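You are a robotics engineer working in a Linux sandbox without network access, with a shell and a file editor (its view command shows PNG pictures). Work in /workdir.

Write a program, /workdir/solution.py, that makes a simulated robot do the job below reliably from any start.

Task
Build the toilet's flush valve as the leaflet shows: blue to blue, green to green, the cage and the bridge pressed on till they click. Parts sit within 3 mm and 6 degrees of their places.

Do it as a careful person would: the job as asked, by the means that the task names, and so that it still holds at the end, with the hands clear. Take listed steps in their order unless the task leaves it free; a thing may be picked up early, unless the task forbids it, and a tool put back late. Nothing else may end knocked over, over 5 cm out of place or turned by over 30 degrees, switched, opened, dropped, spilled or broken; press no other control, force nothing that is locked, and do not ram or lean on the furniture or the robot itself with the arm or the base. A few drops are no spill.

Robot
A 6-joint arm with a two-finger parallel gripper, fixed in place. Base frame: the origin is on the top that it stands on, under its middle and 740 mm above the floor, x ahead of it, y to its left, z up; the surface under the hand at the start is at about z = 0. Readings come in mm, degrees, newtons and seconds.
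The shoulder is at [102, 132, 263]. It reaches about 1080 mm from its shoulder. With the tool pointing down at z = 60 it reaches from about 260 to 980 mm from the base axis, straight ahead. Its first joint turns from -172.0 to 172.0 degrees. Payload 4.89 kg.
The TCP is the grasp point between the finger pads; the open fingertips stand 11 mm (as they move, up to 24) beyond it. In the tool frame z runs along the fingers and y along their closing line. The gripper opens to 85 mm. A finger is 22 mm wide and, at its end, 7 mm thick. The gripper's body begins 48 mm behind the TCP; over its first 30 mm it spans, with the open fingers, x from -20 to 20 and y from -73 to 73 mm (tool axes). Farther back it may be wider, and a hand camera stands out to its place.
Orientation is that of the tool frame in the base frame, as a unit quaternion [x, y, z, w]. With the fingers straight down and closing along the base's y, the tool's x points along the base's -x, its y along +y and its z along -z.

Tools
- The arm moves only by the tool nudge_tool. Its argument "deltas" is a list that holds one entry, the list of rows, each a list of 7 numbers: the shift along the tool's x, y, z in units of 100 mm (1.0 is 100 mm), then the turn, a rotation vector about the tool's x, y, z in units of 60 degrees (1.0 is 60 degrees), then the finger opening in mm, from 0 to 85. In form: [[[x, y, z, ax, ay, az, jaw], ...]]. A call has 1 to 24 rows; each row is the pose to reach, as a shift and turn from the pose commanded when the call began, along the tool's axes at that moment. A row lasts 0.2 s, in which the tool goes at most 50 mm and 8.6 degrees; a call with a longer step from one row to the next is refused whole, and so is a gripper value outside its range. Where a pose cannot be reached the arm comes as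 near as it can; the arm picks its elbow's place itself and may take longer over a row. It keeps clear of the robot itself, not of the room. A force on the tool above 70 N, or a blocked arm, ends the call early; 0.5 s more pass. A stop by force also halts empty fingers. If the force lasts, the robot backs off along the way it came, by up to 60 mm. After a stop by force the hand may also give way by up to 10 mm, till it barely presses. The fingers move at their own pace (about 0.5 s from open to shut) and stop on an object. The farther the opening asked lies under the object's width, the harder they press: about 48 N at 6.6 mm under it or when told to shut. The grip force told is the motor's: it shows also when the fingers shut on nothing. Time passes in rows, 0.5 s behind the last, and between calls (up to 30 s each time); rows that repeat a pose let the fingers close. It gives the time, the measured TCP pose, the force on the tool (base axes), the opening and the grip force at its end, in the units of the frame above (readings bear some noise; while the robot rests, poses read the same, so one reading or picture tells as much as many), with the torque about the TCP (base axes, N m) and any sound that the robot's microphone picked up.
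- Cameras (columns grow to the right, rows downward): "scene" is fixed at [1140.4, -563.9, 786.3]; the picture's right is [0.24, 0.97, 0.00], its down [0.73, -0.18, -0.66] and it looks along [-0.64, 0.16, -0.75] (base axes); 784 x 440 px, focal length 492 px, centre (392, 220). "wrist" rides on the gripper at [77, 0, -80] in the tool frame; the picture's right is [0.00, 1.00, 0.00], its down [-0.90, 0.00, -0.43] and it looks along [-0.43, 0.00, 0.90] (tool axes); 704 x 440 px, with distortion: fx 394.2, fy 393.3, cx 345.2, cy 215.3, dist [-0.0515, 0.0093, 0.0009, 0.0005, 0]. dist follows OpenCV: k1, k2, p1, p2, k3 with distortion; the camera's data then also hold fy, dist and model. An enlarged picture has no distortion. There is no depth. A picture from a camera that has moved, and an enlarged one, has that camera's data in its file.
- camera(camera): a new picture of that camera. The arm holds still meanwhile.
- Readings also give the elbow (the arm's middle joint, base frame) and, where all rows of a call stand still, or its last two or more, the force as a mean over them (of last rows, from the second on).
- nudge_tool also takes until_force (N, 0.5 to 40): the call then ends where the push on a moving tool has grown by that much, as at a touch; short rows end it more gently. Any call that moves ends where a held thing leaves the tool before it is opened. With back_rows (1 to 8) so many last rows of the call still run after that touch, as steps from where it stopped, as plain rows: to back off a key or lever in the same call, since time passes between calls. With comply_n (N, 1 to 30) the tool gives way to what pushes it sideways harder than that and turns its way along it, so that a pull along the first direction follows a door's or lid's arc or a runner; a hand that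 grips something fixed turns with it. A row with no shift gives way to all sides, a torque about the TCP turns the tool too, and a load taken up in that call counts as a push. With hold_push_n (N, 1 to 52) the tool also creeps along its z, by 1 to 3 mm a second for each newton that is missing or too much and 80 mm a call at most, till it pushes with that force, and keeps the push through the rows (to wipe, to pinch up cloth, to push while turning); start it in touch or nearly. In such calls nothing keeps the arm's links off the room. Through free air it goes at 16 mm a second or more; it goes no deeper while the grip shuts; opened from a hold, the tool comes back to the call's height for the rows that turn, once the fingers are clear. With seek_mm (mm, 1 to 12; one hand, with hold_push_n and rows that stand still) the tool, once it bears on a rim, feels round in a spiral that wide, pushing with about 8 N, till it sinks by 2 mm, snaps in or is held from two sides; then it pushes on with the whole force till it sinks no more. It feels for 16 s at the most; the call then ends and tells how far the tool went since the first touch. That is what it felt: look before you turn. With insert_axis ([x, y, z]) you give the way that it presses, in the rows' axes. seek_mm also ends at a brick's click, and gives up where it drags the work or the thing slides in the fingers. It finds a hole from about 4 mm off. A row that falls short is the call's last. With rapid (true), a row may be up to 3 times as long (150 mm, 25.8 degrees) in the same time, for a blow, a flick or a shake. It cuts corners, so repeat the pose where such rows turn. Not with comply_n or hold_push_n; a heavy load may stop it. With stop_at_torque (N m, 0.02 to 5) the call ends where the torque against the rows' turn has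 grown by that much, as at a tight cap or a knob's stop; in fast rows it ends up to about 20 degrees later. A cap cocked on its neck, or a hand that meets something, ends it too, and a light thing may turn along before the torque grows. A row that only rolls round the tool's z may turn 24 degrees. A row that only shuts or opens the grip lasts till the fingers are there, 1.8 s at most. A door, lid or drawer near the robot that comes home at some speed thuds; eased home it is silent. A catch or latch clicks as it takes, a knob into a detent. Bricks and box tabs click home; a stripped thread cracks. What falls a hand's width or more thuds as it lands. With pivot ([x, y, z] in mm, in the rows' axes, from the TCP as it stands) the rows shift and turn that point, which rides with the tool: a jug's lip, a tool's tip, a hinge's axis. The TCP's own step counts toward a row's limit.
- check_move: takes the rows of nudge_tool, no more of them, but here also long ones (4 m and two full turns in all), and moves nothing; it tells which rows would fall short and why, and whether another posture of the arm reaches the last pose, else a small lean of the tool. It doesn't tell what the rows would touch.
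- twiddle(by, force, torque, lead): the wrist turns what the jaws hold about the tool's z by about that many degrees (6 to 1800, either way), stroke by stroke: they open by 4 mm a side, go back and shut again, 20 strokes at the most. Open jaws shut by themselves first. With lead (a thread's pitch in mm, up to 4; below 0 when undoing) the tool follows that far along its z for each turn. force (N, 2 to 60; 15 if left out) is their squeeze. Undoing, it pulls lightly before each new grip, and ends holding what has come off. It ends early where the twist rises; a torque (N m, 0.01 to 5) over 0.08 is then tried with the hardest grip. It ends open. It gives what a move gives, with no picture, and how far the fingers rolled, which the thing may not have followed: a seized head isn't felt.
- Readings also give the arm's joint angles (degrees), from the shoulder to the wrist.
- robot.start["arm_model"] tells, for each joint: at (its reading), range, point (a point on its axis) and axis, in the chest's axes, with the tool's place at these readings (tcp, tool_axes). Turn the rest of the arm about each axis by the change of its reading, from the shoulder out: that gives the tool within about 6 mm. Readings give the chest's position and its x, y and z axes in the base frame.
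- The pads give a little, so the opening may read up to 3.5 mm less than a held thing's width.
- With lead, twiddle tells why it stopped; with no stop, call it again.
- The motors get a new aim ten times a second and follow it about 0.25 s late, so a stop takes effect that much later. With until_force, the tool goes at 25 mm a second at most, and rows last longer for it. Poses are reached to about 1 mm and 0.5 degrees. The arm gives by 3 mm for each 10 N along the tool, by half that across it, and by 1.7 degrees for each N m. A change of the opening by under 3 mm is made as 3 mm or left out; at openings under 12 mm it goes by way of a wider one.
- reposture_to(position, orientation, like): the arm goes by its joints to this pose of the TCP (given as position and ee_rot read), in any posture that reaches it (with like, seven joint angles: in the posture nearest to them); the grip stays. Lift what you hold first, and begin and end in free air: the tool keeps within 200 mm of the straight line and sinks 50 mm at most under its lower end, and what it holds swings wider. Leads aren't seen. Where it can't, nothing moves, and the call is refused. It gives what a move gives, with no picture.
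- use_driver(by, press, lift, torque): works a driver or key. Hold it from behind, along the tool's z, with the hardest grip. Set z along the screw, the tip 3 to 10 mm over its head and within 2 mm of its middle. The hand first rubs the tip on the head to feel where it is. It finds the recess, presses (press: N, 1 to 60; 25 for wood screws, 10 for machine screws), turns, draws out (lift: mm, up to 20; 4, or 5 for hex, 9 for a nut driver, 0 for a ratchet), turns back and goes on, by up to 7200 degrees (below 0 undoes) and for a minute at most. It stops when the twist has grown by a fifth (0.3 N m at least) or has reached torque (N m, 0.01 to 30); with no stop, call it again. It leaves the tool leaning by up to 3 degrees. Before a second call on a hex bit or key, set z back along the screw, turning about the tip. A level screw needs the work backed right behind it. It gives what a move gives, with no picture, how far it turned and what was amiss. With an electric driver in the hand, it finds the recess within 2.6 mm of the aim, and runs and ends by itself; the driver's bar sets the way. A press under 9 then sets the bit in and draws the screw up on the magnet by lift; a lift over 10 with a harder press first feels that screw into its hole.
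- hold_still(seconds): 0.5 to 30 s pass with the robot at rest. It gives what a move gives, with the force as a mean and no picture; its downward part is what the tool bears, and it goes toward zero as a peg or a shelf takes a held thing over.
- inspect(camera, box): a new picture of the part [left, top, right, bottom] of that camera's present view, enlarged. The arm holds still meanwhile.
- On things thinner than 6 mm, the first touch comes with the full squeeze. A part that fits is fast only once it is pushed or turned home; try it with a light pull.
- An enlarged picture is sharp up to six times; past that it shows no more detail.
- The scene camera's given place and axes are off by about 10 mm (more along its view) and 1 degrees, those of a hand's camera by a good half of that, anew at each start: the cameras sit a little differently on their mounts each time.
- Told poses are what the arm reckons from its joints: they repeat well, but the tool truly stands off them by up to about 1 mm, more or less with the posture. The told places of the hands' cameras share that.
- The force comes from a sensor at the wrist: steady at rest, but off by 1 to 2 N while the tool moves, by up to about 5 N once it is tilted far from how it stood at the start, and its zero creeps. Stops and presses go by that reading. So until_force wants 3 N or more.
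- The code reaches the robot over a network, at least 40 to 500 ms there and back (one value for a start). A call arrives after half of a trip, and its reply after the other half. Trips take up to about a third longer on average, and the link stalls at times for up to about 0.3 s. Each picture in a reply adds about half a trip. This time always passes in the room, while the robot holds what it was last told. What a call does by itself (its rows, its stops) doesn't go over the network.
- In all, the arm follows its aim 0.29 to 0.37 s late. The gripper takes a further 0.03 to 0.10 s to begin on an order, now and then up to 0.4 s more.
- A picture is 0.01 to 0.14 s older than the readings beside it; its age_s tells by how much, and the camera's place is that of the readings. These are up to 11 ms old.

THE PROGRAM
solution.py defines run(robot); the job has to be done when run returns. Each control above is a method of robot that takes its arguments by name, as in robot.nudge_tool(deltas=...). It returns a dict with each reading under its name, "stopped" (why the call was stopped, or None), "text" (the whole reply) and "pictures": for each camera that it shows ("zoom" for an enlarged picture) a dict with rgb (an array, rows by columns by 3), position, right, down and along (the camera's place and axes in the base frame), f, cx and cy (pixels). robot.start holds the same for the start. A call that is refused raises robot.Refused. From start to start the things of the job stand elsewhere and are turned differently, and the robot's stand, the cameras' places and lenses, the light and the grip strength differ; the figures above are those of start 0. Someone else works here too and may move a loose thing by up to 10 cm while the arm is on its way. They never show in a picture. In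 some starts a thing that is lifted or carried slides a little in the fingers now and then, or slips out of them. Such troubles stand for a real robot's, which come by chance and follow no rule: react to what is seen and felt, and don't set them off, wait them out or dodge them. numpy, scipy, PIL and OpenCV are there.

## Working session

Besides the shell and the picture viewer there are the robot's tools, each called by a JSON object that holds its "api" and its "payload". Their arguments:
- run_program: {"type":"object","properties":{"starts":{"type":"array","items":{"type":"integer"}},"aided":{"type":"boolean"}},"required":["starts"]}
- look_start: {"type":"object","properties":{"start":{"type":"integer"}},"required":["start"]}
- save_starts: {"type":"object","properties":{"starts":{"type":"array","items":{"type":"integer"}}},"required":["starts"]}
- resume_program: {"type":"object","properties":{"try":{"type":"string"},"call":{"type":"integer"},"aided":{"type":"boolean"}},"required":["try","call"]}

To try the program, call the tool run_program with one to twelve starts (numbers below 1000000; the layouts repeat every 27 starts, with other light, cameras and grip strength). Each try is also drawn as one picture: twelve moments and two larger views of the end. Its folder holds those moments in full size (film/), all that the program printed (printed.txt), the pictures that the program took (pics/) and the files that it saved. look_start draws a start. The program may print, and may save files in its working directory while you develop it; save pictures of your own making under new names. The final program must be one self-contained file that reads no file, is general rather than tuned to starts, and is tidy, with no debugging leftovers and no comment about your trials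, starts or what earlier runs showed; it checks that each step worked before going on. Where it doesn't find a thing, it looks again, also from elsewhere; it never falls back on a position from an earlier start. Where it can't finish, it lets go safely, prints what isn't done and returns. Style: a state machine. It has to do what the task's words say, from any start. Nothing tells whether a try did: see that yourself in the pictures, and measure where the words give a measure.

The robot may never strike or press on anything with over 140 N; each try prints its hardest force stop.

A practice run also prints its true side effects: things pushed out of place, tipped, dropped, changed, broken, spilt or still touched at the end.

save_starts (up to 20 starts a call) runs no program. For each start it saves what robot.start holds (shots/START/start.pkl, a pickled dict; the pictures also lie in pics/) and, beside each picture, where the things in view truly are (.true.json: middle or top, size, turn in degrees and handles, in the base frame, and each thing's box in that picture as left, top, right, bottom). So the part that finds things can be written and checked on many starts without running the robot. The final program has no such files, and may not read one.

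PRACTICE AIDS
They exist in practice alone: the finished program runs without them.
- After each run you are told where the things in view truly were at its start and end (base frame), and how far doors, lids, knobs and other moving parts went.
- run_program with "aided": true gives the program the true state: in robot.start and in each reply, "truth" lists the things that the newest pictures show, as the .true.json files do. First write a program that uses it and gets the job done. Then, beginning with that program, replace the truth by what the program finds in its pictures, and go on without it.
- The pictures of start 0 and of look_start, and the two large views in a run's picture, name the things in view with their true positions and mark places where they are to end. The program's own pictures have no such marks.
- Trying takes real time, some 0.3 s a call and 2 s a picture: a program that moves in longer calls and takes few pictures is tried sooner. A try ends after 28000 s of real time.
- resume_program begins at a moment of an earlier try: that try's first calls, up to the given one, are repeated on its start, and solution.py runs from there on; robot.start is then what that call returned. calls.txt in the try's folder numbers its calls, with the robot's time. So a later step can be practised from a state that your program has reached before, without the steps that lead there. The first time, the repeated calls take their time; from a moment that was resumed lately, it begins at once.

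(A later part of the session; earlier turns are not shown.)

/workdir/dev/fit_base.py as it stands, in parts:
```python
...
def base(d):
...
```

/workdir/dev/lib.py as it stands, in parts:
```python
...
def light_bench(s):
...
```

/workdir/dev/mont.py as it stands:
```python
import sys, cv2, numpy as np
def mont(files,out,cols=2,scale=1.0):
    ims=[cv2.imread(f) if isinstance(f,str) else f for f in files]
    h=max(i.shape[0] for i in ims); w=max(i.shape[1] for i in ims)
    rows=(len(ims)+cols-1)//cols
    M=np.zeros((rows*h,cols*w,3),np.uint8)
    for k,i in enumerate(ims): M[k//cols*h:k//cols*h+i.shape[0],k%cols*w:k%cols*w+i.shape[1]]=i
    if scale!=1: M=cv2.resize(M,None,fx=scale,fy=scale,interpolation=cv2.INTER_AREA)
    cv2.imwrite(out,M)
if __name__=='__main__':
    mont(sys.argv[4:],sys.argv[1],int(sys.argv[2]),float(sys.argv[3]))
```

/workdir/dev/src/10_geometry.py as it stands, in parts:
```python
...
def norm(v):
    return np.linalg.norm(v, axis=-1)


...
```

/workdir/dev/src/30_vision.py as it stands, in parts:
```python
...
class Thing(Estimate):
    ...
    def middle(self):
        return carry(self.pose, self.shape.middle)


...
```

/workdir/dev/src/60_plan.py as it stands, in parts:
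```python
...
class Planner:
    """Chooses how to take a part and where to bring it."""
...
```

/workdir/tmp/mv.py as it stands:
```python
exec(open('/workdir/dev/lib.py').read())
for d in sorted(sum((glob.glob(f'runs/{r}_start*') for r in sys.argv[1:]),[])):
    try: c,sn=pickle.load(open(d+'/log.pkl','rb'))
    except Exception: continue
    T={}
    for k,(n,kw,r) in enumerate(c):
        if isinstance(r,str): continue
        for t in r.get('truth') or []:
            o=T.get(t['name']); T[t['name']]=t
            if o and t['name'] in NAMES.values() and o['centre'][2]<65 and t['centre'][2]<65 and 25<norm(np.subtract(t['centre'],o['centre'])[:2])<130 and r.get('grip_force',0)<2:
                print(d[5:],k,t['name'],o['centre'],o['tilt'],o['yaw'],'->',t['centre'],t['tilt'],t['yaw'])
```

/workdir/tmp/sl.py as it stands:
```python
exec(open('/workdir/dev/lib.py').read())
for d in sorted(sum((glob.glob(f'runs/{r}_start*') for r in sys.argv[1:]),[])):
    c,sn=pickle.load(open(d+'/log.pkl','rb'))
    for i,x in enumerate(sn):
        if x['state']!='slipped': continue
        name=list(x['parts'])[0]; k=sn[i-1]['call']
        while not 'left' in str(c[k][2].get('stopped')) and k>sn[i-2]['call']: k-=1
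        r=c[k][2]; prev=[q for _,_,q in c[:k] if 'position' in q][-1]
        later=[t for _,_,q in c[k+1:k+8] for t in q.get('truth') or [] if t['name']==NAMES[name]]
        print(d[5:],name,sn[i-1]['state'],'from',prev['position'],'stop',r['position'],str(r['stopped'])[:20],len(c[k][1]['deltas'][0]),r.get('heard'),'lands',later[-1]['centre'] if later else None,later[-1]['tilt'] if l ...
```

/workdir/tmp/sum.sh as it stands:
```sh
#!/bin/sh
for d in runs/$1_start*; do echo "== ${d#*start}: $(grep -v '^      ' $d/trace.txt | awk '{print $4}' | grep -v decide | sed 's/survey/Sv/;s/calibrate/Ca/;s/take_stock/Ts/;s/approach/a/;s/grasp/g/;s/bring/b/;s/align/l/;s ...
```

```bash
cd /workdir; cat dev/src/10_geometry.py dev/src/20_models.py
```

```text
import copy
import itertools
from collections import Counter
from functools import cache, cached_property
from typing import NamedTuple

import cv2
import numpy as np
from scipy.spatial.transform import Rotation

X, Y, Z = np.eye(3)
TABLE, TAN, RED, BLUE, GREEN, GREY, ANY = range(7)
LIKENESS = np.eye(7)  # rows: a surface's colour, columns: how it shows; shaded blue and green look dull
LIKENESS[BLUE, GREY] = LIKENESS[GREEN, TABLE] = 0.4


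# ---------------------------------------------------------------- geometry

def norm(v):
    return np.linalg.norm(v, axis=-1)


def unit(v):
    v = np.asarray(v, float)
    return v / (norm(v)[..., None] + 1e-12)


def frame(shift=(0, 0, 0), turn=(0, 0, 0)):
    """A pose from a shift and a rotation vector."""
    pose = np.eye(4)
    pose[:3, :3] = cv2.Rodrigues(np.radians(np.asarray(turn, float)))[0]
    pose[:3, 3] = shift
    return pose


def turn_of(pose):
    return Rotation.from_matrix(pose[:3, :3]).as_rotvec(degrees=True)


def inverse(pose):
    back = np.eye(4)
    back[:3, :3] = pose[:3, :3].T
    back[:3, 3] = -pose[:3, 3] @ pose[:3, :3]
    return back


def carry(pose, points):
    return np.asarray(points) @ pose[:3, :3].T + pose[:3, 3]


def raised(pose, by):
    return frame(by * Z) @ pose


def turned_about(point, turn):
    return frame(point, turn) @ frame(-point)


def angle(a, b):
    return np.degrees(np.arccos(np.clip(unit(a) @ unit(b), -1, 1)))


def spread(low, high, step):
    """Evenly spaced values from low to high, no more than a step apart."""
    return np.linspace(low, high, int(np.ceil(abs(high - low) / step)) + 1)


class Shape:
    """A body of turned pieces and boxes, with the edges that a camera can see on it."""

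    def __init__(self, grain=4.0):
        self.grain = grain
        self.bands, self.drums, self.boxes, self.curves = [], [], [], []

    def ring(self, r, z, x=0.0, y=0.0):
        a = np.linspace(0, 2 * np.pi, int(np.clip(2.5 * r, 12, 48)), endpoint=False)
        c, s = np.cos(a), np.sin(a)
        self.curves.append((np.c_[x + r * c, y + r * s, z + 0 * a], np.c_[-s, c, 0 * a]))
        return self

    def line(self, *corners):
        for a, b in zip(np.array(corners, float), np.array(corners[1:], float)):
            n = int(np.clip(norm(b - a) / 3, 2, 24))
            self.curves.append((a + (np.arange(n)[:, None] + 0.5) / n * (b - a), np.tile(unit(b - a), (n, 1))))
        return self

    def turned(self, colour, profile, x=0.0, y=0.0):
        """A piece turned about an axis along z; the profile lists (radius, z)."""
        self.bands += [(x, y, *a, *b, colour) for a, b in zip(profile, profile[1:])]
        radii, heights = np.array(profile).T
        self.drums.append((x, y, radii.max(), heights.min(), heights.max()))
        for r, z in dict.fromkeys(profile):
            if r > 0:
                self.ring(r, z, x, y)
        return self

    def box(self, colour, low, high, pose=np.eye(4), edged=True):
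        low, high = np.minimum(low, high), np.maximum(low, high)
        self.boxes.append((pose @ frame((low + high) / 2), (high - low) / 2, colour))
        for axis, pick in itertools.product(range(3 * edged), itertools.product((0, 1), repeat=2)):
            self.line(*(carry(pose, np.where(np.insert(pick, axis, end), high, low)) for end in (0, 1)))
        return self

    def joined(self, other, shift):
        """A new shape: this one together with the other, shifted."""
        both, (dx, dy, dz) = Shape(self.grain), shift
        both.bands = self.bands + [(x + dx, y + dy, r0, z0 + dz, r1, z1 + dz, colour)
                                   for x, y, r0, z0, r1, z1, colour in other.bands]
        both.boxes = self.boxes + [(frame(shift) @ pose, half, colour) for pose, half, colour in other.boxes]
        both.curves = self.curves + [(points + shift, tangents) for points, tangents in other.curves]
        return both

    @cached_property
    def skin(self):
        """Points all over the surface."""
        points = []
        for x, y, r0, z0, r1, z1, _ in self.bands:
            for t in spread(0, 1, self.grain / np.hypot(r1 - r0, z1 - z0)):
                r = r0 + t * (r1 - r0)
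                a = spread(0, 2 * np.pi, self.grain / (r + 1))[1:]
                points.append(np.c_[x + r * np.cos(a), y + r * np.sin(a), z0 + t * (z1 - z0) + 0 * a])
        for pose, half, _ in self.boxes:
            grid = np.stack(np.meshgrid(*(spread(-h, h, self.grain) for h in half)), -1).reshape(-1, 3)
            points.append(carry(pose, grid[np.isclose(np.abs(grid), half).any(1)]))
        return np.vstack(points)

    @cached_property
    def middle(self):
        return (self.skin.min(0) + self.skin.max(0)) / 2

    @cached_property
    def radius(self):
        return norm(self.skin - self.middle).max()

    @cached_property
    def colours(self):
        return sorted({piece[-1] for piece in self.bands + self.boxes} - {ANY})

    def gap(self, points):
        """The least distance from the body to these points, below zero if one lies inside."""
        excess = [np.c_[np.hypot(points[:, 0] - x, points[:, 1] - y) - r,
                        np.maximum(z0 - points[:, 2], points[:, 2] - z1)] for x, y, r, z0, z1 in self.drums]
        excess += [np.abs((points - pose[:3, 3]) @ pose[:3, :3]) - half for pose, half, _ in self.boxes]
        return min((norm(np.maximum(e, 0)) + np.minimum(e.max(1), 0)).min(initial=np.inf) for e in excess)

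    def outline(self, eye):
        """Points and directions along all edges, with the flanks of cylinders as seen from the eye."""
        curves = list(self.curves)
        for x, y, r0, z0, r1, z1, _ in self.bands:
            if r0 == r1:
                n = int(np.clip(abs(z1 - z0) / 2.5, 1, 20))
                z = z0 + (np.arange(n) + 0.5) / n * (z1 - z0)
                toward = np.arctan2(eye[1] - y, eye[0] - x)
                half = np.arccos(r0 / max(r0, np.hypot(eye[0] - x, eye[1] - y)))
                for a in (toward - half, toward + half):
                    curves.append((np.c_[x + r0 * np.cos(a) + 0 * z, y + r0 * np.sin(a) + 0 * z, z], np.tile(Z, (n, 1))))
        return [np.vstack(column) for column in zip(*curves)]

    def cast(self, eye, rays):
        """How far each ray goes until it meets the body, and the colour there (-1 for a miss)."""
        depths, colours = np.full(len(rays), np.inf), np.full(len(rays), -1)
        reach = self.middle - eye
        near = np.flatnonzero(reach @ reach - (rays @ reach) ** 2 < (self.radius + 1) ** 2)
        if not len(near):
            return depths, colours
        rays, depth, seen = rays[near] + 1e-9, depths[near], colours[near]

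        def keep(t, hit, colour):
            hit &= (t > 0) & (t < depth)
            depth[hit], seen[hit] = t[hit], colour

        dx, dy, dz = rays.T
        for x, y, r0, z0, r1, z1, colour in self.bands:
            ex, ey, ez = eye - (x, y, z0)
            if z0 == z1:
                t = -ez / dz
                r = np.hypot(ex + t * dx, ey + t * dy)
                keep(t, (r - r0) * (r - r1) <= 0, colour)
                continue
            k = (r1 - r0) / (z1 - z0)
            a = dx * dx + dy * dy - (k * dz) ** 2
            b = ex * dx + ey * dy - (r0 + k * ez) * k * dz
            root = b * b - a * (ex * ex + ey * ey - (r0 + k * ez) ** 2)
            for sign in (-1, 1):
                t = (sign * np.sqrt(np.abs(root)) - b) / a
                z = ez + t * dz
                keep(t, (root > 0) & (z * (z - z1 + z0) <= 0), colour)
        for pose, half, colour in self.boxes:
            way = pose[:3, :3].T @ rays.T
            centre, span = ((pose[:3, 3] - eye) @ pose[:3, :3])[:, None] / way, half[:, None] / np.abs(way)
            t = (centre - span).max(0)
            keep(t, t <= (centre + span).min(0), colour)
        depths[near], colours[near] = depth, seen
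        return depths, colours


# ---------------------------------------------------------------- what things look like

ROD, ROD_TOP, TRAY_FLOOR = 58.0, 126.0, 4.0
PLATE, TRAY = np.array([85, 55, 10.5]), np.array([114.0, 134.0])
FLIP = frame(turn=180 * Y)
CAMERA = frame((76.87, 0, -79.8), -25.45 * Y) @ frame(turn=90 * Z)
BOARD = frame((0, -96.5, 3), 62 * X)
PRINTED_SEAL = carry(BOARD, (3, 233, 0))


def base_shape():
    shape = Shape().box(GREY, PLATE * (-1, -1, 0), PLATE).box(GREY, (-70, -8.75, 10.5), (70, 8.75, 17))
    shape.turned(GREY, [(32, 10.5), (32, 17.7), (24.4, 17.7)])
    shape.turned(GREY, [(24.4, 17.7), (24.4, 28.7), (23.4, 29.7), (14.5, 29.7)])
    shape.turned(GREY, [(14.5, 29.7), (14.5, 35), (13.5, 36), (11.3, 36), (10.3, 35), (10.3, 12)])
    for side, colour, top in ((-1, BLUE, 40), (1, GREEN, 66)):
        shape.turned(GREY, [(4, 17), (4, 124), (2.8, ROD_TOP), (0, ROD_TOP)], side * ROD)
        shape.turned(colour, [(4, top - 6), (8.5, top - 6), (8.5, top), (4, top)], side * ROD)
        shape.box(colour, (side * 38, -47, 10.5), (side * 78, -33, 10.6))
    return shape


def seal_shape():
    return Shape().turned(RED, [(15, 0), (24, 0), (24, 9), (15, 9), (15, 0)])


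def tube_shape():
    shape = Shape().turned(GREY, [(0, 0), (9, 0), (9, 13)])
    shape.turned(GREY, [(9, 13), (23, 13), (23, 17), (12, 17)])
    return shape.turned(GREY, [(12, 17), (12, 75), (11, 76), (9.3, 76), (9.3, 17), (0, 17)])


def cage_shape():
    shape = Shape().turned(GREY, [(25.5, 12), (25.5, 0), (28.5, 0), (28.5, 12)]).turned(ANY, [(28.5, 12), (28.5, 42)])
    return shape.turned(GREY, [(28.5, 42), (28.5, 86), (12.7, 86), (12.7, 82), (25.5, 82), (25.5, 42)])


def float_shape(colour):
    return Shape().turned(colour, [(6.5, 0), (19, 0), (19, 28), (6.5, 28), (4.5, 26), (4.5, 2), (6.5, 0)])


def bridge_shape():
    shape = Shape().box(GREY, (-65.6, -19, 0), (65.6, 19, 10))
    shape.box(GREY, (-39.7, -19, 10), (39.7, 19, 36))
    shape.box(ANY, (-39.71, -19.01, 25.5), (39.71, 19.01, 36.01), edged=False)
    for side, colour, bore in ((-1, BLUE, 14.15), (1, GREEN, 10.1)):
        shape.box(colour, (side * 65.6, -19, 0), (side * 72, 19, 10))
        shape.ring(4.45, 10, side * ROD).ring(4.45, 0, side * ROD).ring(bore, 36, side * 20)
    return shape


def button_shape(colour, r, dot):
    shape = Shape(3).turned(colour, [(0, 0), (2.5, 0), (2.5, 14.5)])
    shape.turned(colour, [(2.5, 14.5), (r, 14.5), (r, 25.8)])
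    shape.turned(ANY, [(r, 25.8), (r, 34.5)]).turned(GREY, [(r, 34.5), (dot, 35)])
    return shape.turned(colour, [(dot, 35), (0, 35)])


def tip_of(opening):
    """How far the fingertips stand beyond the TCP."""
    return -32.7 + 57 * np.sqrt(1 - (0.643 - (85 - opening) / 114) ** 2)


@cache
def hand_shape(opening):
    """The gripper and its camera, in the tool's frame."""
    tip, pad = tip_of(opening), opening / 2
    shape = Shape().turned(ANY, [(0, -82), (41, -82), (41, -200), (0, -200)])
    shape.box(ANY, (-21, -40, -90), (21, 40, -58)).box(ANY, (-56, -18, -116), (-30, 18, -70))
    shape.box(ANY, (30, -7, -120), (70, 7, -90)).box(ANY, (59, -15, -112), (99, 15, -75))
    for side in (-1, 1):
        shape.box(ANY, (-11, side * pad, tip - 38), (11, side * (pad + 7.5), tip))
        shape.box(ANY, (-13.5, side * (pad + 5), tip - 50), (13.5, side * (pad + 15), tip - 18))
        shape.box(ANY, (-14, side * (pad + 5), tip - 58), (14, side * (pad + 22), tip - 37))
        shape.box(ANY, (-14, side * (pad + 5), -92), (14, side * max(pad + 31, 61), tip - 44))
        lean = np.degrees(np.arcsin((pad - 5.5) / 57.5))
        shape.box(ANY, (-19.5, -5, 0), (19.5, 5, 62), frame((0, side * 13.2, -77.5), -side * lean * X))
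    return shape


def tray_shape():
    shape = Shape()
    for turn, (a, b) in itertools.product((0, 180), (TRAY, TRAY[::-1])):
        pose = frame(turn=(turn + 90 * (a > b)) * Z)
        shape.box(TAN, (a - 3.6, -b, TRAY_FLOOR), (a - 0.4, b, 14), pose, edged=False)
        for x, z in ((a - 3.6, 14), (a - 0.4, 14), (a - 0.4, 0)):
            shape.line(*carry(pose, [(x, 12 - b, z), (x, b - 12, z)]))
    return shape.box(TAN, (*-TRAY, 0), (*TRAY, TRAY_FLOOR), edged=False)


def with_body_holders(shape):
    shape.turned(TAN, [(24, 4), (24, 18), (10.8, 18), (10.8, 4)], -45, 69.5)
    return shape.turned(TAN, [(13.5, 4), (13.5, 9), (0, 9)], 45, -50)


def with_top_holders(shape):
    shape.box(TAN, (-4.4, -21.5, 4), (80.2, 12.3, 21)).ring(3, 21, 15.4, -4.6).ring(3, 21, 60.4, -4.6)
    return shape.box(TAN, (35.2, 55.3, 4), (44.7, 114.7, 13)).box(TAN, (-35.2, 55.3, 4), (-44.7, 114.7, 13))


def leaflet_shape():
    shape = Shape().box(ANY, (-210, 0, -3), (210, 297, 0), BOARD).box(GREY, (-210, -92, 0), (210, 96.5, 3))
    return shape.line(*carry(BOARD, [(81, 13, 0), (188, 13, 0), (188, 82, 0), (81, 82, 0), (81, 13, 0)]))


def stand_shape():
    """The robot's own pedestal and mast."""
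    shape = Shape().box(ANY, (-112, -217, 55), (152, 142, 102)).turned(ANY, [(100, 0), (100, 55)])
    return shape.turned(ANY, [(30, 100), (30, 500)], -75, -165)
```

```bash
cd /workdir; cat > tmp/fs.py <<'P'
exec(open('/workdir/dev/lib.py').read())
for s in [0,1,2,3,4,6,7,8,10,11,13,16]:
    b=light_bench(s); P=Planner(b,b.parts[2],np.array([-50,0,100,100,90,0.]))
    try: print(s,np.round(b.base.middle[:2]),[(int(np.degrees(np.arctan2(p[1],p[0]-60))),int(norm(p[:2]-(60,0)))) for p in P.free_spots])
    except Exception as e: print(s,repr(e))
P
time python3 tmp/fs.py
```

```text
0 [ 568. -444.] [(-24, 555), (-24, 655), (-12, 530), (-14, 630)]
1 [ 146. -541.] [(-66, 580), (-96, 580), (-96, 454), (-18, 379)]
2 [ 258. -501.] [(-87, 580), (-78, 404), (-90, 480), (-87, 680)]
3 [ 265. -543.] [(-84, 580), (-84, 454), (-24, 504), (-87, 680)]
4 [ 532. -438.] [(-24, 555), (-26, 655), (-12, 530), (-18, 655)]
6 [ 261. -554.] [(-57, 630), (-84, 580), (-84, 454), (-87, 680)]
7 [ 280. -524.] [(-87, 580), (-21, 504), (-87, 455), (-87, 680)]
8 [698.  87.] [(26, 555), (21, 655), (39, 530), (29, 655)]
10 [ 229. -452.] [(-90, 555), (-93, 455), (-93, 655), (0, 405)]
11 [ 269. -540.] [(-87, 580), (-90, 480), (-21, 429), (-96, 629)]
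13 [ 428. -352.] [(-63, 580), (-54, 655), (-44, 705), (-72, 630)]
16 [ 235. -500.] [(-87, 455), (-96, 530), (-12, 455), (-96, 655)]
real	0m1.268s
user	0m1.430s
sys	0m0.036s
```

{"api": "run_program", "payload": {"starts": [94,27,55,29,30,58,33,35,38,70], "aided": true}}

```text
start 94: the simulator could not run this start; take another

start 27: the program ran to its end; ended at 408 s after 140 calls; force stops 0; side effects: none; picture: runs/021_start27/film.png
truly, at the start (base frame, mm): flush valve base middle [568.0, -443.0, 63.0], turned 63.0 degrees; valve seal middle [708.0, -674.0, 9.0], turned 161.0 degrees; overflow tube middle [774.0, -630.0, 42.0], turned -66.0 degrees; blue float middle [431.0, -305.0, 18.0], turned -111.0 degrees; green float middle [375.0, -379.0, 18.0], turned 108.0 degrees; large flush button middle [277.0, -287.0, 22.0], turned -95.0 degrees; small flush button middle [293.0, -363.0, 22.0], turned 70.0 degrees; valve cage middle [601.0, -650.0, 47.0], turned 135.0 degrees; button bridge middle [321.0, -143.0, 29.0], turned -44.0 degrees; valve top tray middle [347.0, -311.0, 11.0], turned 135.0 degrees
truly, at the end (base frame, mm): flush valve base middle [568.0, -444.0, 63.0], turned 63.0 degrees; valve seal middle [569.0, -443.0, 35.0], turned 158.0 degrees; blue float middle [543.0, -496.0, 54.0], turned -130.0 degrees; green float middle [595.0, -392.0, 80.0], turned -164.0 degrees; large flush button middle [559.0, -461.0, 134.0], turned -67.0 degrees; small flush button middle [578.0, -425.0, 134.0], turned 98.0 degrees; valve cage middle [568.0, -444.0, 61.0], turned 139.0 degrees; button bridge middle [568.0, -444.0, 122.0], turned 64.0 degrees; valve body tray middle [679.0, -643.0, 9.0], turned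 135.0 degrees; valve top tray middle [347.0, -311.0, 11.0], turned 135.0 degrees; flush valve leaflet middle [393.0, -714.0, 133.0], turned 133.0 degrees
The valve is built.

start 55: the program ran to its end; ended at 428 s after 158 calls; force stops 0; side effects: none; picture: runs/021_start55/film.png
truly, at the start (base frame, mm): flush valve base middle [145.0, -541.0, 63.0], turned -91.0 degrees; valve seal middle [171.0, -359.0, 9.0], turned -90.0 degrees; overflow tube middle [222.0, -257.0, 42.0], turned -151.0 degrees; blue float middle [150.0, -825.0, 18.0], turned -90.0 degrees; green float middle [201.0, -737.0, 18.0], turned -133.0 degrees; large flush button middle [220.0, -845.0, 26.0], turned -90.0 degrees; small flush button middle [297.0, -834.0, 22.0], turned -8.0 degrees; valve cage middle [296.0, -333.0, 33.0], turned 37.0 degrees; button bridge middle [296.0, -697.0, 31.0], turned -100.0 degrees; flush valve leaflet middle [477.0, -485.0, 133.0], turned -90.0 degrees; valve body tray middle [221.0, -314.0, 9.0], turned -90.0 degrees; thread tape reel middle [362.0, 7.0, 23.0], turned -90.0 degrees
truly, at the end (base frame, mm): flush valve base middle [145.0, -541.0, 63.0], turned -91.0 degrees; valve seal middle [145.0, -540.0, 35.0], turned 178.0 degrees; overflow tube middle [145.0, -540.0, 64.0], turned -165.0 degrees; blue float middle [146.0, -483.0, 54.0], turned -13.0 degrees; green float middle [145.0, -599.0, 80.0], turned -180.0 degrees; large flush button middle [146.0, -521.0, 134.0], turned -103.0 degrees; small flush button middle [145.0, -561.0, 134.0], turned 9.0 degrees; valve cage middle [145.0, -541.0, 61.0], turned -139.0 degrees; button bridge middle [145.0, -541.0, 122.0], turned -91.0 degrees; valve top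 tray middle [225.0, -785.0, 11.0], turned -90.0 degrees; valve body tray middle [222.0, -313.0, 9.0], turned -89.0 degrees; flush valve leaflet middle [477.0, -485.0, 133.0], turned -90.0 degrees
The valve is built.

start 29: the program ran to its end; ended at 406 s after 141 calls; force stops 0; side effects: none; picture: runs/021_start29/film.png
truly, at the start (base frame, mm): flush valve base middle [258.0, -501.0, 63.0], turned -132.0 degrees; valve seal middle [262.0, -236.0, 9.0], turned -107.0 degrees; overflow tube middle [366.0, -201.0, 43.0], turned -107.0 degrees; blue float middle [332.0, -706.0, 18.0], turned -98.0 degrees; green float middle [269.0, -706.0, 18.0], turned -45.0 degrees; large flush button middle [261.0, -793.0, 22.0], turned -55.0 degrees; small flush button middle [381.0, -677.0, 22.0], turned 3.0 degrees; valve cage middle [330.0, -271.0, 33.0], turned 123.0 degrees; button bridge middle [450.0, -827.0, 32.0], turned 84.0 degrees
truly, at the end (base frame, mm): flush valve base middle [258.0, -501.0, 63.0], turned -132.0 degrees; blue float middle [297.0, -458.0, 54.0], turned -96.0 degrees; green float middle [220.0, -544.0, 80.0], turned -51.0 degrees; large flush button middle [271.0, -486.0, 134.0], turned -52.0 degrees; small flush button middle [245.0, -516.0, 134.0], turned -12.0 degrees; valve cage middle [258.0, -501.0, 61.0], turned -55.0 degrees; button bridge middle [258.0, -501.0, 122.0], turned -132.0 degrees; valve top tray middle [326.0, -735.0, 11.0], turned -90.0 degrees; flush valve leaflet middle [570.0, -500.0, 133.0], turned -90.0 degrees; valve body tray middle [286.0, -225.0, 9.0], turned -107.0 degrees
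The valve is built.

start 30: the program ran to its end; ended at 370 s after 140 calls; force stops 0; side effects: none; picture: runs/021_start30/film.png
truly, at the start (base frame, mm): flush valve base middle [265.0, -543.0, 63.0], turned -75.0 degrees; valve seal middle [271.0, -305.0, 9.0], turned -15.0 degrees; overflow tube middle [354.0, -271.0, 42.0], turned 15.0 degrees; blue float middle [313.0, -757.0, 18.0], turned 28.0 degrees; green float middle [250.0, -745.0, 18.0], turned -90.0 degrees; large flush button middle [368.0, -845.0, 22.0], turned 5.0 degrees; small flush button middle [381.0, -773.0, 22.0], turned -58.0 degrees; valve cage middle [373.0, -334.0, 47.0], turned -81.0 degrees; button bridge middle [261.0, -934.0, 18.0], turned -8.0 degrees; valve body tray middle [306.0, -293.0, 9.0], turned -81.0 degrees; flush valve leaflet middle [570.0, -550.0, 133.0], turned -90.0 degrees; thread tape reel middle [462.0, 7.0, 23.0], turned -90.0 degrees; thread tape reel middle [460.0, 10.0, 8.0], turned -90.0 degrees
truly, at the end (base frame, mm): flush valve base middle [265.0, -544.0, 63.0], turned -75.0 degrees; valve seal middle [265.0, -544.0, 35.0], turned -87.0 degrees; overflow tube middle [266.0, -543.0, 64.0], turned 1.0 degrees; blue float middle [251.0, -488.0, 54.0], turned 37.0 degrees; green float middle [281.0, -600.0, 80.0], turned -90.0 degrees; large flush button middle [261.0, -525.0, 134.0], turned 0.0 degrees; small flush button middle [271.0, -563.0, 134.0], turned -53.0 degrees; valve cage middle [265.0, -544.0, 61.0], turned -97.0 degrees; button bridge middle [265.0, -544.0, 122.0], turned -75.0 degrees; flush valve leaflet middle [570.0, -550.0, 133.0], turned -90.0 degrees; valve top tray middle [325.0, -785.0,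 11.0], turned -90.0 degrees; valve body tray middle [306.0, -293.0, 9.0], turned -81.0 degrees
The valve is built.

start 58: the program ran to its end; ended at 463 s after 172 calls; force stops 0; side effects: none; picture: runs/021_start58/film.png
truly, at the start (base frame, mm): flush valve base middle [532.0, -438.0, 63.0], turned -122.0 degrees; valve seal middle [736.0, -682.0, 9.0], turned 54.0 degrees; overflow tube middle [759.0, -612.0, 42.0], turned -41.0 degrees; blue float middle [371.0, -230.0, 18.0], turned 135.0 degrees; green float middle [407.0, -317.0, 18.0], turned 72.0 degrees; large flush button middle [245.0, -321.0, 22.0], turned 60.0 degrees; small flush button middle [341.0, -339.0, 22.0], turned -110.0 degrees; valve cage middle [639.0, -614.0, 33.0], turned 8.0 degrees; button bridge middle [323.0, -432.0, 31.0], turned -42.0 degrees
truly, at the end (base frame, mm): flush valve base middle [532.0, -438.0, 63.0], turned -122.0 degrees; valve seal middle [532.0, -438.0, 35.0], turned 128.0 degrees; overflow tube middle [532.0, -438.0, 64.0], turned 6.0 degrees; blue float middle [562.0, -389.0, 54.0], turned 108.0 degrees; green float middle [501.0, -488.0, 80.0], turned 81.0 degrees; large flush button middle [542.0, -421.0, 134.0], turned 85.0 degrees; small flush button middle [521.0, -456.0, 134.0], turned -94.0 degrees; valve cage middle [532.0, -438.0, 61.0], turned -104.0 degrees; button bridge middle [532.0, -438.0, 122.0], turned -122.0 degrees; flush valve leaflet middle [340.0, -650.0, 133.0], turned 135.0 degrees; valve top tray middle [346.0, -311.0, 11.0], turned 135.0 degrees; valve body tray middle [679.0, -643.0, 9.0], turned 135.0 degrees
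The valve is built.

start 33: the program ran to its end; ended at 487 s after 165 calls; force stops 0; side effects: none; picture: runs/021_start33/film.png
truly, at the start (base frame, mm): flush valve base middle [261.0, -555.0, 63.0], turned -94.0 degrees; valve seal middle [246.0, -328.0, 9.0], turned 137.0 degrees; overflow tube middle [398.0, -360.0, 42.0], turned 39.0 degrees; blue float middle [250.0, -825.0, 18.0], turned -90.0 degrees; green float middle [250.0, -745.0, 18.0], turned -90.0 degrees; large flush button middle [355.0, -839.0, 22.0], turned -18.0 degrees; small flush button middle [325.0, -738.0, 22.0], turned -150.0 degrees; valve cage middle [252.0, -247.0, 33.0], turned 24.0 degrees; button bridge middle [320.0, -943.0, 19.0], turned 3.0 degrees; valve body tray middle [325.0, -315.0, 9.0], turned -90.0 degrees; flush valve leaflet middle [584.0, -561.0, 133.0], turned -90.0 degrees; thread tape reel middle [462.0, 7.0, 23.0], turned -90.0 degrees; thread tape reel middle [460.0, 10.0, 8.0], turned -90.0 degrees
truly, at the end (base frame, mm): flush valve base middle [261.0, -555.0, 63.0], turned -94.0 degrees; valve seal middle [261.0, -555.0, 35.0], turned 154.0 degrees; overflow tube middle [261.0, -556.0, 64.0], turned -19.0 degrees; blue float middle [265.0, -498.0, 54.0], turned -152.0 degrees; green float middle [257.0, -614.0, 80.0], turned -150.0 degrees; large flush button middle [263.0, -535.0, 134.0], turned -17.0 degrees; small flush button middle [260.0, -575.0, 134.0], turned -73.0 degrees; valve cage middle [261.0, -555.0, 61.0], turned 86.0 degrees; button bridge middle [261.0, -555.0, 122.0], turned -94.0 degrees; valve top tray middle [325.0, -785.0, 11.0], turned -90.0 degrees; flush valve leaflet middle [584.0, -561.0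, 133.0], turned -90.0 degrees; valve body tray middle [325.0, -315.0, 9.0], turned -90.0 degrees
The valve is built.

start 35: the program ran to its end; ended at 377 s after 141 calls; force stops 0; side effects: none; picture: runs/021_start35/film.png
truly, at the start (base frame, mm): flush valve base middle [699.0, 87.0, 63.0], turned -175.0 degrees; valve seal middle [931.0, 86.0, 9.0], turned -175.0 degrees; overflow tube middle [974.0, -10.0, 42.0], turned -166.0 degrees; blue float middle [425.0, 100.0, 18.0], turned -180.0 degrees; green float middle [505.0, 100.0, 18.0], turned -180.0 degrees; large flush button middle [530.0, 47.0, 22.0], turned 97.0 degrees; small flush button middle [500.0, 7.0, 22.0], turned 7.0 degrees; valve cage middle [885.0, -35.0, 47.0], turned 180.0 degrees; button bridge middle [530.0, -73.0, 31.0], turned 3.0 degrees; valve top tray middle [465.0, 25.0, 11.0], turned -180.0 degrees
truly, at the end (base frame, mm): flush valve base middle [699.0, 87.0, 63.0], turned -175.0 degrees; valve seal middle [699.0, 87.0, 35.0], turned -172.0 degrees; overflow tube middle [699.0, 87.0, 64.0], turned 64.0 degrees; blue float middle [757.0, 91.0, 54.0], turned -154.0 degrees; green float middle [640.0, 82.0, 80.0], turned -122.0 degrees; large flush button middle [718.0, 88.0, 134.0], turned 112.0 degrees; small flush button middle [678.0, 85.0, 134.0], turned 52.0 degrees; valve cage middle [699.0, 87.0, 61.0], turned -174.0 degrees; button bridge middle [699.0, 87.0, 122.0], turned -176.0 degrees; valve top tray middle [465.0, 25.0, 11.0], turned -180.0 degrees; flush valve leaflet middle [697.0, -236.0, 133.0], turned -180.0 degrees; valve body tray middle [935.0, 25.0, 9.0], turned -180.0 degrees
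The valve is built.

start 38: the program ran to its end; ended at 430 s after 143 calls; force stops 0; side effects: none; picture: runs/021_start38/film.png
truly, at the start (base frame, mm): flush valve base middle [268.0, -539.0, 63.0], turned 15.0 degrees; valve seal middle [219.0, -270.0, 9.0], turned -35.0 degrees; overflow tube middle [311.0, -273.0, 43.0], turned -106.0 degrees; blue float middle [288.0, -717.0, 18.0], turned -83.0 degrees; green float middle [197.0, -717.0, 18.0], turned 170.0 degrees; large flush button middle [334.0, -813.0, 22.0], turned -71.0 degrees; small flush button middle [339.0, -767.0, 22.0], turned 51.0 degrees; valve cage middle [285.0, -381.0, 33.0], turned -27.0 degrees; button bridge middle [287.0, -938.0, 24.0], turned 165.0 degrees; flush valve leaflet middle [532.0, -519.0, 133.0], turned -91.0 degrees; valve body tray middle [231.0, -297.0, 9.0], turned -106.0 degrees
truly, at the end (base frame, mm): flush valve base middle [268.0, -539.0, 63.0], turned 15.0 degrees; valve seal middle [268.0, -540.0, 35.0], turned 18.0 degrees; overflow tube middle [269.0, -539.0, 64.0], turned -137.0 degrees; blue float middle [212.0, -554.0, 54.0], turned -39.0 degrees; green float middle [324.0, -525.0, 80.0], turned -128.0 degrees; large flush button middle [249.0, -544.0, 134.0], turned -77.0 degrees; small flush button middle [287.0, -534.0, 134.0], turned 106.0 degrees; valve cage middle [268.0, -539.0, 61.0], turned -76.0 degrees; button bridge middle [268.0, -539.0, 122.0], turned 15.0 degrees; flush valve leaflet middle [532.0, -519.0, 133.0], turned -91.0 degrees; valve body tray middle [231.0, -298.0, 9.0], turned -106.0 degrees; valve top tray middle [275.0, -785.0, 11.0], turned -90.0 degrees
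The valve is built.

start 70: the program ran to its end; ended at 511 s after 156 calls; force stops 0; side effects: none; picture: runs/021_start70/film.png
truly, at the start (base frame, mm): flush valve base middle [235.0, -500.0, 63.0], turned -90.0 degrees; valve seal middle [217.0, -265.0, 9.0], turned 81.0 degrees; overflow tube middle [295.0, -198.0, 42.0], turned 145.0 degrees; blue float middle [200.0, -775.0, 18.0], turned -90.0 degrees; green float middle [209.0, -722.0, 18.0], turned 179.0 degrees; large flush button middle [294.0, -675.0, 22.0], turned 121.0 degrees; small flush button middle [305.0, -759.0, 22.0], turned -124.0 degrees; valve cage middle [355.0, -333.0, 33.0], turned -179.0 degrees; button bridge middle [96.0, -616.0, 19.0], turned -90.0 degrees
truly, at the end (base frame, mm): flush valve base middle [235.0, -500.0, 63.0], turned -90.0 degrees; valve seal middle [235.0, -501.0, 35.0], turned 121.0 degrees; overflow tube middle [235.0, -500.0, 64.0], turned 112.0 degrees; blue float middle [236.0, -442.0, 54.0], turned -116.0 degrees; green float middle [235.0, -558.0, 80.0], turned 165.0 degrees; large flush button middle [235.0, -480.0, 134.0], turned 118.0 degrees; small flush button middle [236.0, -520.0, 134.0], turned -145.0 degrees; valve cage middle [235.0, -500.0, 61.0], turned -10.0 degrees; button bridge middle [235.0, -500.0, 122.0], turned -90.0 degrees; valve top tray middle [275.0, -735.0, 11.0], turned -90.0 degrees; flush valve leaflet middle [533.0, -481.0, 133.0], turned -90.0 degrees; valve body tray middle [275.0, -265.0, 9.0], turned -90.0 degrees
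The valve is built.
```

```bash
cd /workdir; mkdir -p keep/src021; cp dev/src/*.py keep/src021/; sh tmp/sum.sh 021; python3 tmp/sl.py 021; python3 tmp/mv.py 021
```

```text
== 27: Sv Ca Ts + + + + + + + + finish 
== 29: Sv Sv Sv Ca Ts + + + + + + + + finish 
== 30: Sv Ca Ts + + + + + + + + finish 
== 33: Sv Ca Ts + + + a g recover a + + a g b l i r + + + finish 
== 35: Sv Ca Ts + + + + + + + + finish 
== 38: Sv Ca Ts + + + + + + + + finish 
== 55: Sv Ca Ts + + a g b l i r + + + + + a g b l i stuck l i r c | finish 
== 58: Sv Ca Ts a g b l i r + + a g b l i r + + + + + a g b l i r c p c | finish 
== 70: Sv Ca Ts + + + + + a g b l i r + + + finish 
021_start33 72 blue float [250.0, -825.0, 18.0] 0 -90.0 -> [284.0, -781.0, 18.0] 0 -90.0
```

```bash
cd /workdir; cat dev/src/30_vision.py
```

```text
# ---------------------------------------------------------------- seeing

class Estimate:
    """A pose, and how far it may be off along and about its own axes."""

    def __init__(self, pose, doubt=(0,) * 6):
        self.pose, self.doubt = pose, doubt


class Thing(Estimate):
    """A shape at a pose, which it has had since the view with the given number."""

    def __init__(self, shape, pose=None, doubt=(0,) * 6, since=0):
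        super().__init__(pose, doubt)
        self.shape, self.since, self.resting, self.perch = shape, since, False, 0

    def set_down(self, pose, since):
        self.pose, self.since = pose, since

    def floor(self, point):
        """The height at which this thing bears what stands at the point."""
        return 0.0

    @property
    def middle(self):
        return carry(self.pose, self.shape.middle)


def sample(image, pixels, how=cv2.INTER_LINEAR):
    pixels = pixels.astype(np.float32)
    return cv2.remap(image, pixels[..., 0], pixels[..., 1], how, borderMode=cv2.BORDER_REPLICATE)


def pose_of(picture):
    axes = np.column_stack([picture[key] for key in ("right", "down", "along")])
    return frame(picture["position"], Rotation.from_matrix(axes).as_rotvec(degrees=True))


class Camera(Estimate):
    """How a camera truly sits against its told pose, and the tint of its pictures."""

    def __init__(self):
        super().__init__(np.eye(4), (8, 8, 8, 1, 1, 1))
        self.tint = 0.07

    def colours(self, rgb, whole):
        tone = np.log(cv2.GaussianBlur(rgb.astype(np.float32), (0, 0), 0.8) + 12)
        warm, green = tone @ (0.53, 0.32, -0.85), tone @ (-0.85, 1.38, -0.53)
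        top = (green > 0.08) & (green < 0.2) & (np.abs(warm) < 0.3)
        if whole and top.mean() > 0.1:
            self.tint = np.median(warm[top])
        warm -= self.tint
        tests = [green < -0.25, green > 0.3, warm < -0.27, green > 0.065, warm > 0.17]
        return np.select(tests, [RED, GREEN, BLUE, TABLE, TAN], GREY).astype(np.uint8)


class View:
    """One picture, with the place from which it was taken."""

    def __init__(self, picture, camera, number, whole=True):
        self.camera, self.number, self.hand = camera, number, []
        self.told, self.slip = pose_of(picture), Estimate(np.eye(4))
        self.f, self.centre = picture["f"], np.array([picture["cx"], picture["cy"]]) - 0.5
        self.size = np.array(picture["rgb"].shape[1::-1])
        self.tone = cv2.GaussianBlur(np.log(picture["rgb"].astype(np.float32) + 25), (0, 0), 0.8)
        self.colours = camera.colours(picture["rgb"], whole)

    @property
    def pose(self):
        return self.told @ self.camera.pose @ self.slip.pose

    def project(self, points):
        """Pixels of points given in the camera's frame."""
        return points[..., :2] / np.maximum(points[..., 2:], 1) * self.f + self.centre

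    def pixels(self, points):
        return self.project(carry(inverse(self.pose), points))

    def shows(self, pixels, border=3):
        return ((pixels >= border) & (pixels < self.size - border)).all(-1)

    def is_near(self, thing):
        return norm(thing.middle - self.pose[:3, 3]) < 480

    def rays(self, pixels):
        flat = (pixels - self.centre) / self.f
        return unit(np.concatenate([flat, np.ones_like(flat[..., :1])], -1)) @ self.pose[:3, :3].T

    def on_level(self, pixels, z):
        """Where the rays through these pixels meet a level plane."""
        eye, rays = self.pose[:3, 3], self.rays(pixels)
        return eye + rays * (z - eye[2]) / np.minimum(rays[..., 2:], -0.05)

    def cast(self, things, rays):
        """Depth and colour of the nearest of the things along each ray."""
        depths, colours = np.full(len(rays), np.inf), np.full(len(rays), -1)
        eye = self.pose[:3, 3]
        for thing in things:
            depth, colour = thing.shape.cast(carry(inverse(thing.pose), eye), rays @ thing.pose[:3, :3])
            nearer = depth < depths
            depths[nearer], colours[nearer] = depth[nearer], colour[nearer]
        return depths, colours

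    def present(self, scenery):
        return self.hand + [thing for thing in scenery if thing.since <= self.number]

    def outline(self, thing, scenery):
        """The thing's edge points that this view can show, and the share of the unhidden ones that they make up."""
        eye = self.pose[:3, 3]
        own_eye = carry(inverse(thing.pose), eye)
        points, tangents = thing.shape.outline(own_eye)
        span, sideways = norm(points - own_eye), np.cross(unit(points - own_eye), tangents)
        depths = [thing.shape.cast(own_eye, unit(points + s * unit(sideways) - own_eye))[0] for s in (-0.15, 0.15)]
        open_ = (np.maximum(*depths) > span - 0.6) & (np.minimum(*depths) > span - 4) & (norm(sideways) > 0.2)
        placed = carry(thing.pose, points)
        seen = np.flatnonzero(open_ & self.shows(self.pixels(placed)))
        others = [other for other in self.present(scenery) if other is not thing]
        seen = seen[self.cast(others, unit(placed[seen] - eye))[0] > span[seen] - 2.5]
        return points[seen], tangents[seen], len(seen) / max(1, open_.sum())

    def edges(self, pixels, normals, blur):
        """How far along each normal the picture has an edge, and how sure that is."""
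        t = spread(-3 * blur, 3 * blur, max(0.5, blur / 6))
        step = t[1] - t[0]
        line, across = pixels[:, None] + t[:, None] * normals[:, None], max(1.0, step) * normals[:, None]
        slope = norm(sample(self.tone, line + across) - sample(self.tone, line - across))
        before, at, after = slope[:, :-2], slope[:, 1:-1], slope[:, 2:]
        offset = t[1:-1] + step * np.clip(0.5 * (before - after) / np.minimum(before - 2 * at + after, -1e-6), -1, 1)
        weight = (at >= before) * (at > after) * np.clip(at - 0.04, 0, 0.4) * np.exp(-0.5 * (offset / blur) ** 2)
        total = weight.sum(1)
        return (weight * offset).sum(1) / (total + 1e-9), total / (total + 0.05)

    def misfit(self, thing, points, tangents, tolerance):
        """Weighted offsets of the outline from the picture's edges, and how they change with both poses."""
        relative = inverse(self.pose) @ thing.pose
        seen = carry(relative, points)
        pixels, scale = self.project(seen), seen[:, 2] / self.f
        normals = unit((self.project(carry(relative, points + 0.1 * tangents)) - pixels)[:, ::-1] * (-1, 1))
        blur = max(0.9, tolerance / np.median(scale))
        offset, sure = self.edges(pixels, normals, blur)
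        slope = np.c_[normals, -(normals * seen[:, :2]).sum(1) / seen[:, 2]]
        own = slope @ relative[:3, :3]
        weight = np.sqrt(sure) / np.maximum(blur * scale, 0.5)
        by_thing = np.c_[own, np.radians(np.cross(points, own))] * weight[:, None]
        by_camera = -np.c_[slope, np.radians(np.cross(seen, slope))] * weight[:, None]
        swell = (own * (points - thing.shape.middle)).sum(1) / thing.shape.radius * weight
        swell /= np.sqrt(swell @ swell + 1 / (0.45 * blur * np.median(scale)) ** 2)
        return offset * scale * weight, by_thing, by_camera, swell, sure.mean()

    def unexplained(self, scenery):
        """The picture's colours, with ANY wherever a known thing accounts for them."""
        pixels = np.stack(np.meshgrid(*(np.arange(2.0, n + 2, 4) for n in self.size)), -1)
        known = self.cast(self.present(scenery), self.rays(pixels.reshape(-1, 2)))[1].reshape(pixels.shape[:2])
        colours = self.colours.copy()
        for colour in (TAN, RED, BLUE, GREEN, GREY, ANY):
            mask = cv2.dilate((known == colour).astype(np.uint8), np.ones((3, 3), np.uint8))
            mask = cv2.resize(mask, tuple(self.size), interpolation=cv2.INTER_NEAREST) > 0
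            colours[mask & ((colours == colour) | (colour == ANY))] = ANY
        return colours

    def match(self, colours, shape, poses, slack):
        """Slides the shape, in each of these poses at one spot, over the colours: (score, pose) where it fits best."""
        middle = carry(inverse(self.pose) @ poses[0], shape.middle)
        centre, cell = self.project(middle), shape.radius / 16 * self.f * norm(middle) / middle[2] ** 2

        def grid(cells, parts):
            steps = (np.arange((2 * cells + 1) * parts) + 0.5) / parts - cells - 0.5
            return centre + cell * np.stack(np.meshgrid(steps, steps), -1)

        fine = grid(19 + slack, 3)
        seen = np.where(self.shows(fine, 0), sample(colours, fine, cv2.INTER_NEAREST), ANY)
        layers = np.dstack([LIKENESS[colour, seen] for colour in shape.colours] + [seen != ANY]).astype(np.float32)
        layers = cv2.resize(layers, None, fx=1 / 3, fy=1 / 3, interpolation=cv2.INTER_AREA)
        rays, found = self.rays(grid(19, 1).reshape(-1, 2)), []
        for pose in poses:
            stencil = self.cast([Thing(shape, pose)], rays)[1].reshape(39, 39)
            inside = np.dstack([stencil == colour for colour in shape.colours]).astype(np.float32)
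            rim = (cv2.dilate((stencil >= 0).astype(np.uint8), np.ones((5, 5), np.uint8)) > 0) & (stencil < 0)
            inside *= np.where(np.array(shape.colours) == GREY, 1, 3)
            inside /= inside.sum() + 1e-6
            around = rim / (rim.sum() + 1e-6) - (stencil == ANY) / ((stencil >= 0).sum() + 1e-6) / 2
            kernel = np.dstack([2 * inside - around[..., None], -inside.sum(2)]).astype(np.float32)
            _, score, _, at = cv2.minMaxLoc(cv2.matchTemplate(layers, kernel, cv2.TM_CCORR))
            at = centre + cell * (np.array(at) - slack)
            here = carry(pose, shape.middle)
            found.append((score, frame(self.on_level(at, here[2]) - here) @ pose))
        return found

    def on_table(self, points):
        """Whether the foot of each point lies within the table's outline in this picture."""
        pixels = self.pixels(np.reshape(points, (-1, np.shape(points)[-2], 3)) * (1, 1, 0))
        return ((sample(self.table, pixels, cv2.INTER_NEAREST) > 0) & self.shows(pixels)).reshape(np.shape(points)[:-1])

    @cached_property
    def table(self):
        mask = cv2.morphologyEx((self.colours == TABLE).astype(np.uint8), cv2.MORPH_OPEN, np.ones((7, 7), np.uint8))
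        _, labels, stats, _ = cv2.connectedComponentsWithStats(mask)
        if len(stats) < 2 or self.hand:
            return np.ones_like(mask)
        main = np.isin(labels, 1 + np.flatnonzero(stats[1:, 4] > 0.25 * stats[1:, 4].max())).astype(np.uint8)
        return cv2.fillConvexPoly(np.zeros_like(mask), cv2.convexHull(cv2.findNonZero(main)), 1)

    def patches(self, colours, shape):
        """The middles of patches on the table that have the shape's colours and about its size."""
        cell = shape.radius / 5
        spots = np.stack(np.meshgrid(np.arange(-500, 1150, cell), np.arange(-1150, 1150, cell), [15]), -1)[:, :, 0]
        pixels = self.pixels(spots)
        within = self.on_table(spots)

        def cover(wanted, reach):
            mask = cv2.blur(np.isin(colours, wanted).astype(np.float32), (3, 3))
            return cv2.GaussianBlur(sample(mask, pixels) * self.shows(pixels), (0, 0), reach)

        strength = (cover(shape.colours, 2) - 0.8 * cover(shape.colours, 6)) * within
        if len(shape.colours) > 1:
            strength *= cover(shape.colours[:-1], 4) > 0.002
        found = []
        while len(found) < 7 and strength.max() > 0.03:
            found.append(spots[np.unravel_index(strength.argmax(), strength.shape)])
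            strength[norm(spots - found[-1]) < shape.radius] = 0
        return found

    def guesses(self, thing, scenery):
        """Resting poses in which the thing would account for unexplained colours: the likeliest, and one for each patch."""
        shape, colours, found, leaders = thing.shape, self.unexplained(scenery), [], []
        for spot in self.patches(colours, shape):
            here = []
            for rest in thing.rests:
                middle = carry(rest, shape.middle)
                place = self.on_level(self.pixels(spot), middle[2] + thing.resting * floor_at(spot, scenery))
                yaws = [0] if abs(rest[2, 2]) > 0.99 and not shape.boxes else range(0, 360, 15)
                poses = [frame(place, yaw * Z) @ frame(-middle) @ rest for yaw in yaws]
                here += sorted(self.match(colours, shape, poses, 14), key=first, reverse=True)[:2]
            found, leaders = found + here, leaders + [max(here, key=first)]
        turned = []
        for _, pose in sorted(found, key=first, reverse=True)[:24]:
            middle = carry(pose, shape.middle)
            poses = [turned_about(middle, turn * Z) @ pose for turn in (0, -5, 5, -10, 10)]
            turned.append(max(self.match(colours, shape, poses, 4), key=first))
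        distinct, least = [], max([0.3] + [score for score, _ in turned]) - 0.5
        for options, floor, most in ((turned, least, 10), (leaders, -0.1, 15)):
            for score, pose in sorted(options, key=first, reverse=True):
                new = not any(alike(shape, pose, other, shape.radius / 10, 8) for other in distinct)
                distinct += [pose] * (new and score > floor and len(distinct) < most)
        return distinct

    def agreement(self, thing, scenery):
        """How much of the thing's outline is in sight, and how well edges and colours bear it out."""
        points, tangents, share = self.outline(thing, scenery)
        if len(points) <= 8:
            return 0.0, 0.0
        pixels = self.pixels(carry(thing.pose, thing.shape.skin[::1 + len(thing.shape.skin) // 500]))
        pixels = np.vstack([pixels, pixels + 0.5 * (pixels - pixels.mean(0))])
        pixels = pixels[self.shows(pixels)]
        rays, seen = self.rays(pixels), self.colours[tuple(np.round(pixels).astype(int).T[::-1])]
        depth, expected = self.cast([thing], rays)
        behind, known = self.cast([other for other in self.present(scenery) if other is not thing], rays)
        weight = (depth < behind + 2) * (expected >= 0) * np.where(expected < GREY, 3, expected == GREY)
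        colour = (weight @ LIKENESS[expected, seen] + 1) / (weight.sum() + 1)
        stray = np.isin(seen, thing.shape.colours) & np.isin(seen, (RED, BLUE, GREEN)) & (known != seen) & (known != ANY)
        spill = stray[expected < 0].sum() / ((expected < 0).sum() + 1)
        return share, self.misfit(thing, points, tangents, 0.3)[-1] * (0.5 + 0.5 * colour) * min(1, 1.15 - spill)


def first(pair):
    return pair[0]


def alike(shape, a, b, shift, turn):
    """Whether two poses of a shape differ by less than this; a roll about its axis doesn't count for a round one."""
    off = norm(turn_of(inverse(a) @ b)) if shape.boxes else angle(a[:3, 2], b[:3, 2])
    return off < turn and norm(carry(a, shape.middle) - carry(b, shape.middle)) < shift


def floor_at(point, scenery):
    return max([0.0] + [thing.floor(point) for thing in scenery])


def rests_of(shape, tilts):
    """The shape's poses on the floor in each of these tilts."""
    return [frame(-carry(frame(turn=tilt), shape.skin)[:, 2].min() * Z, tilt) for tilt in tilts]


def adjust(things, views, scenery, tolerances, cameras=(), fixed=()):
    """Shifts the things, and the cameras if given, until their outlines lie on the edges in all views."""
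    for view in views:
        view.slip.pose = np.eye(4)
        view.slip.doubt = np.repeat((0.3, 0.05), 3) * (1 if cameras or view is not views[-1] else 0.2)
    loose = [*things, *cameras, *(view.slip for view in views)]
    slots = {estimate: np.arange(6) + 6 * i for i, estimate in enumerate(loose)}
    firmness = 1 / (np.concatenate([np.multiply(each.doubt, each not in fixed) for each in loose]) + 1e-4) ** 2
    drift = np.zeros(len(firmness))
    for i, tolerance in enumerate(tolerances):
        if i % 4 == 0:
            outlines = [(view, thing, *view.outline(thing, scenery)[:2]) for view in views for thing in things
                        if thing.since <= view.number]
        normal, pull = np.diag(firmness), -firmness * drift
        for view, thing, points, tangents in outlines:
            if len(points) > 8:
                offset, by_thing, by_camera, swell, _ = view.misfit(thing, points, tangents, tolerance)
                movers = [view.slip] + [view.camera] * (view.camera in cameras)
                columns = np.hstack([by_thing] + [by_camera] * len(movers))
                slot = np.concatenate([slots[estimate] for estimate in [thing] + movers])
                telling = columns - np.outer(swell, swell @ columns)
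                normal[np.ix_(slot, slot)] += telling.T @ columns
                pull[slot] += telling.T @ offset
        for thing in things:
            if thing.resting:
                up = thing.pose[2, :3]
                foot = thing.shape.skin[np.argmin(thing.shape.skin @ up)]
                spot = carry(thing.pose, foot)
                above = spot[2] - floor_at(spot, scenery)
                if not 0 < above < thing.perch:
                    row = np.r_[up, np.radians(np.cross(foot, up))] / 2
                    normal[np.ix_(slots[thing], slots[thing])] += np.outer(row, row)
                    pull[slots[thing]] += row * (np.clip(above, 0, thing.perch) - above) / 2
        step = np.linalg.solve(normal, pull)
        drift += step
        for estimate, slot in slots.items():
            estimate.pose = estimate.pose @ frame(*step[slot].reshape(2, 3))
```

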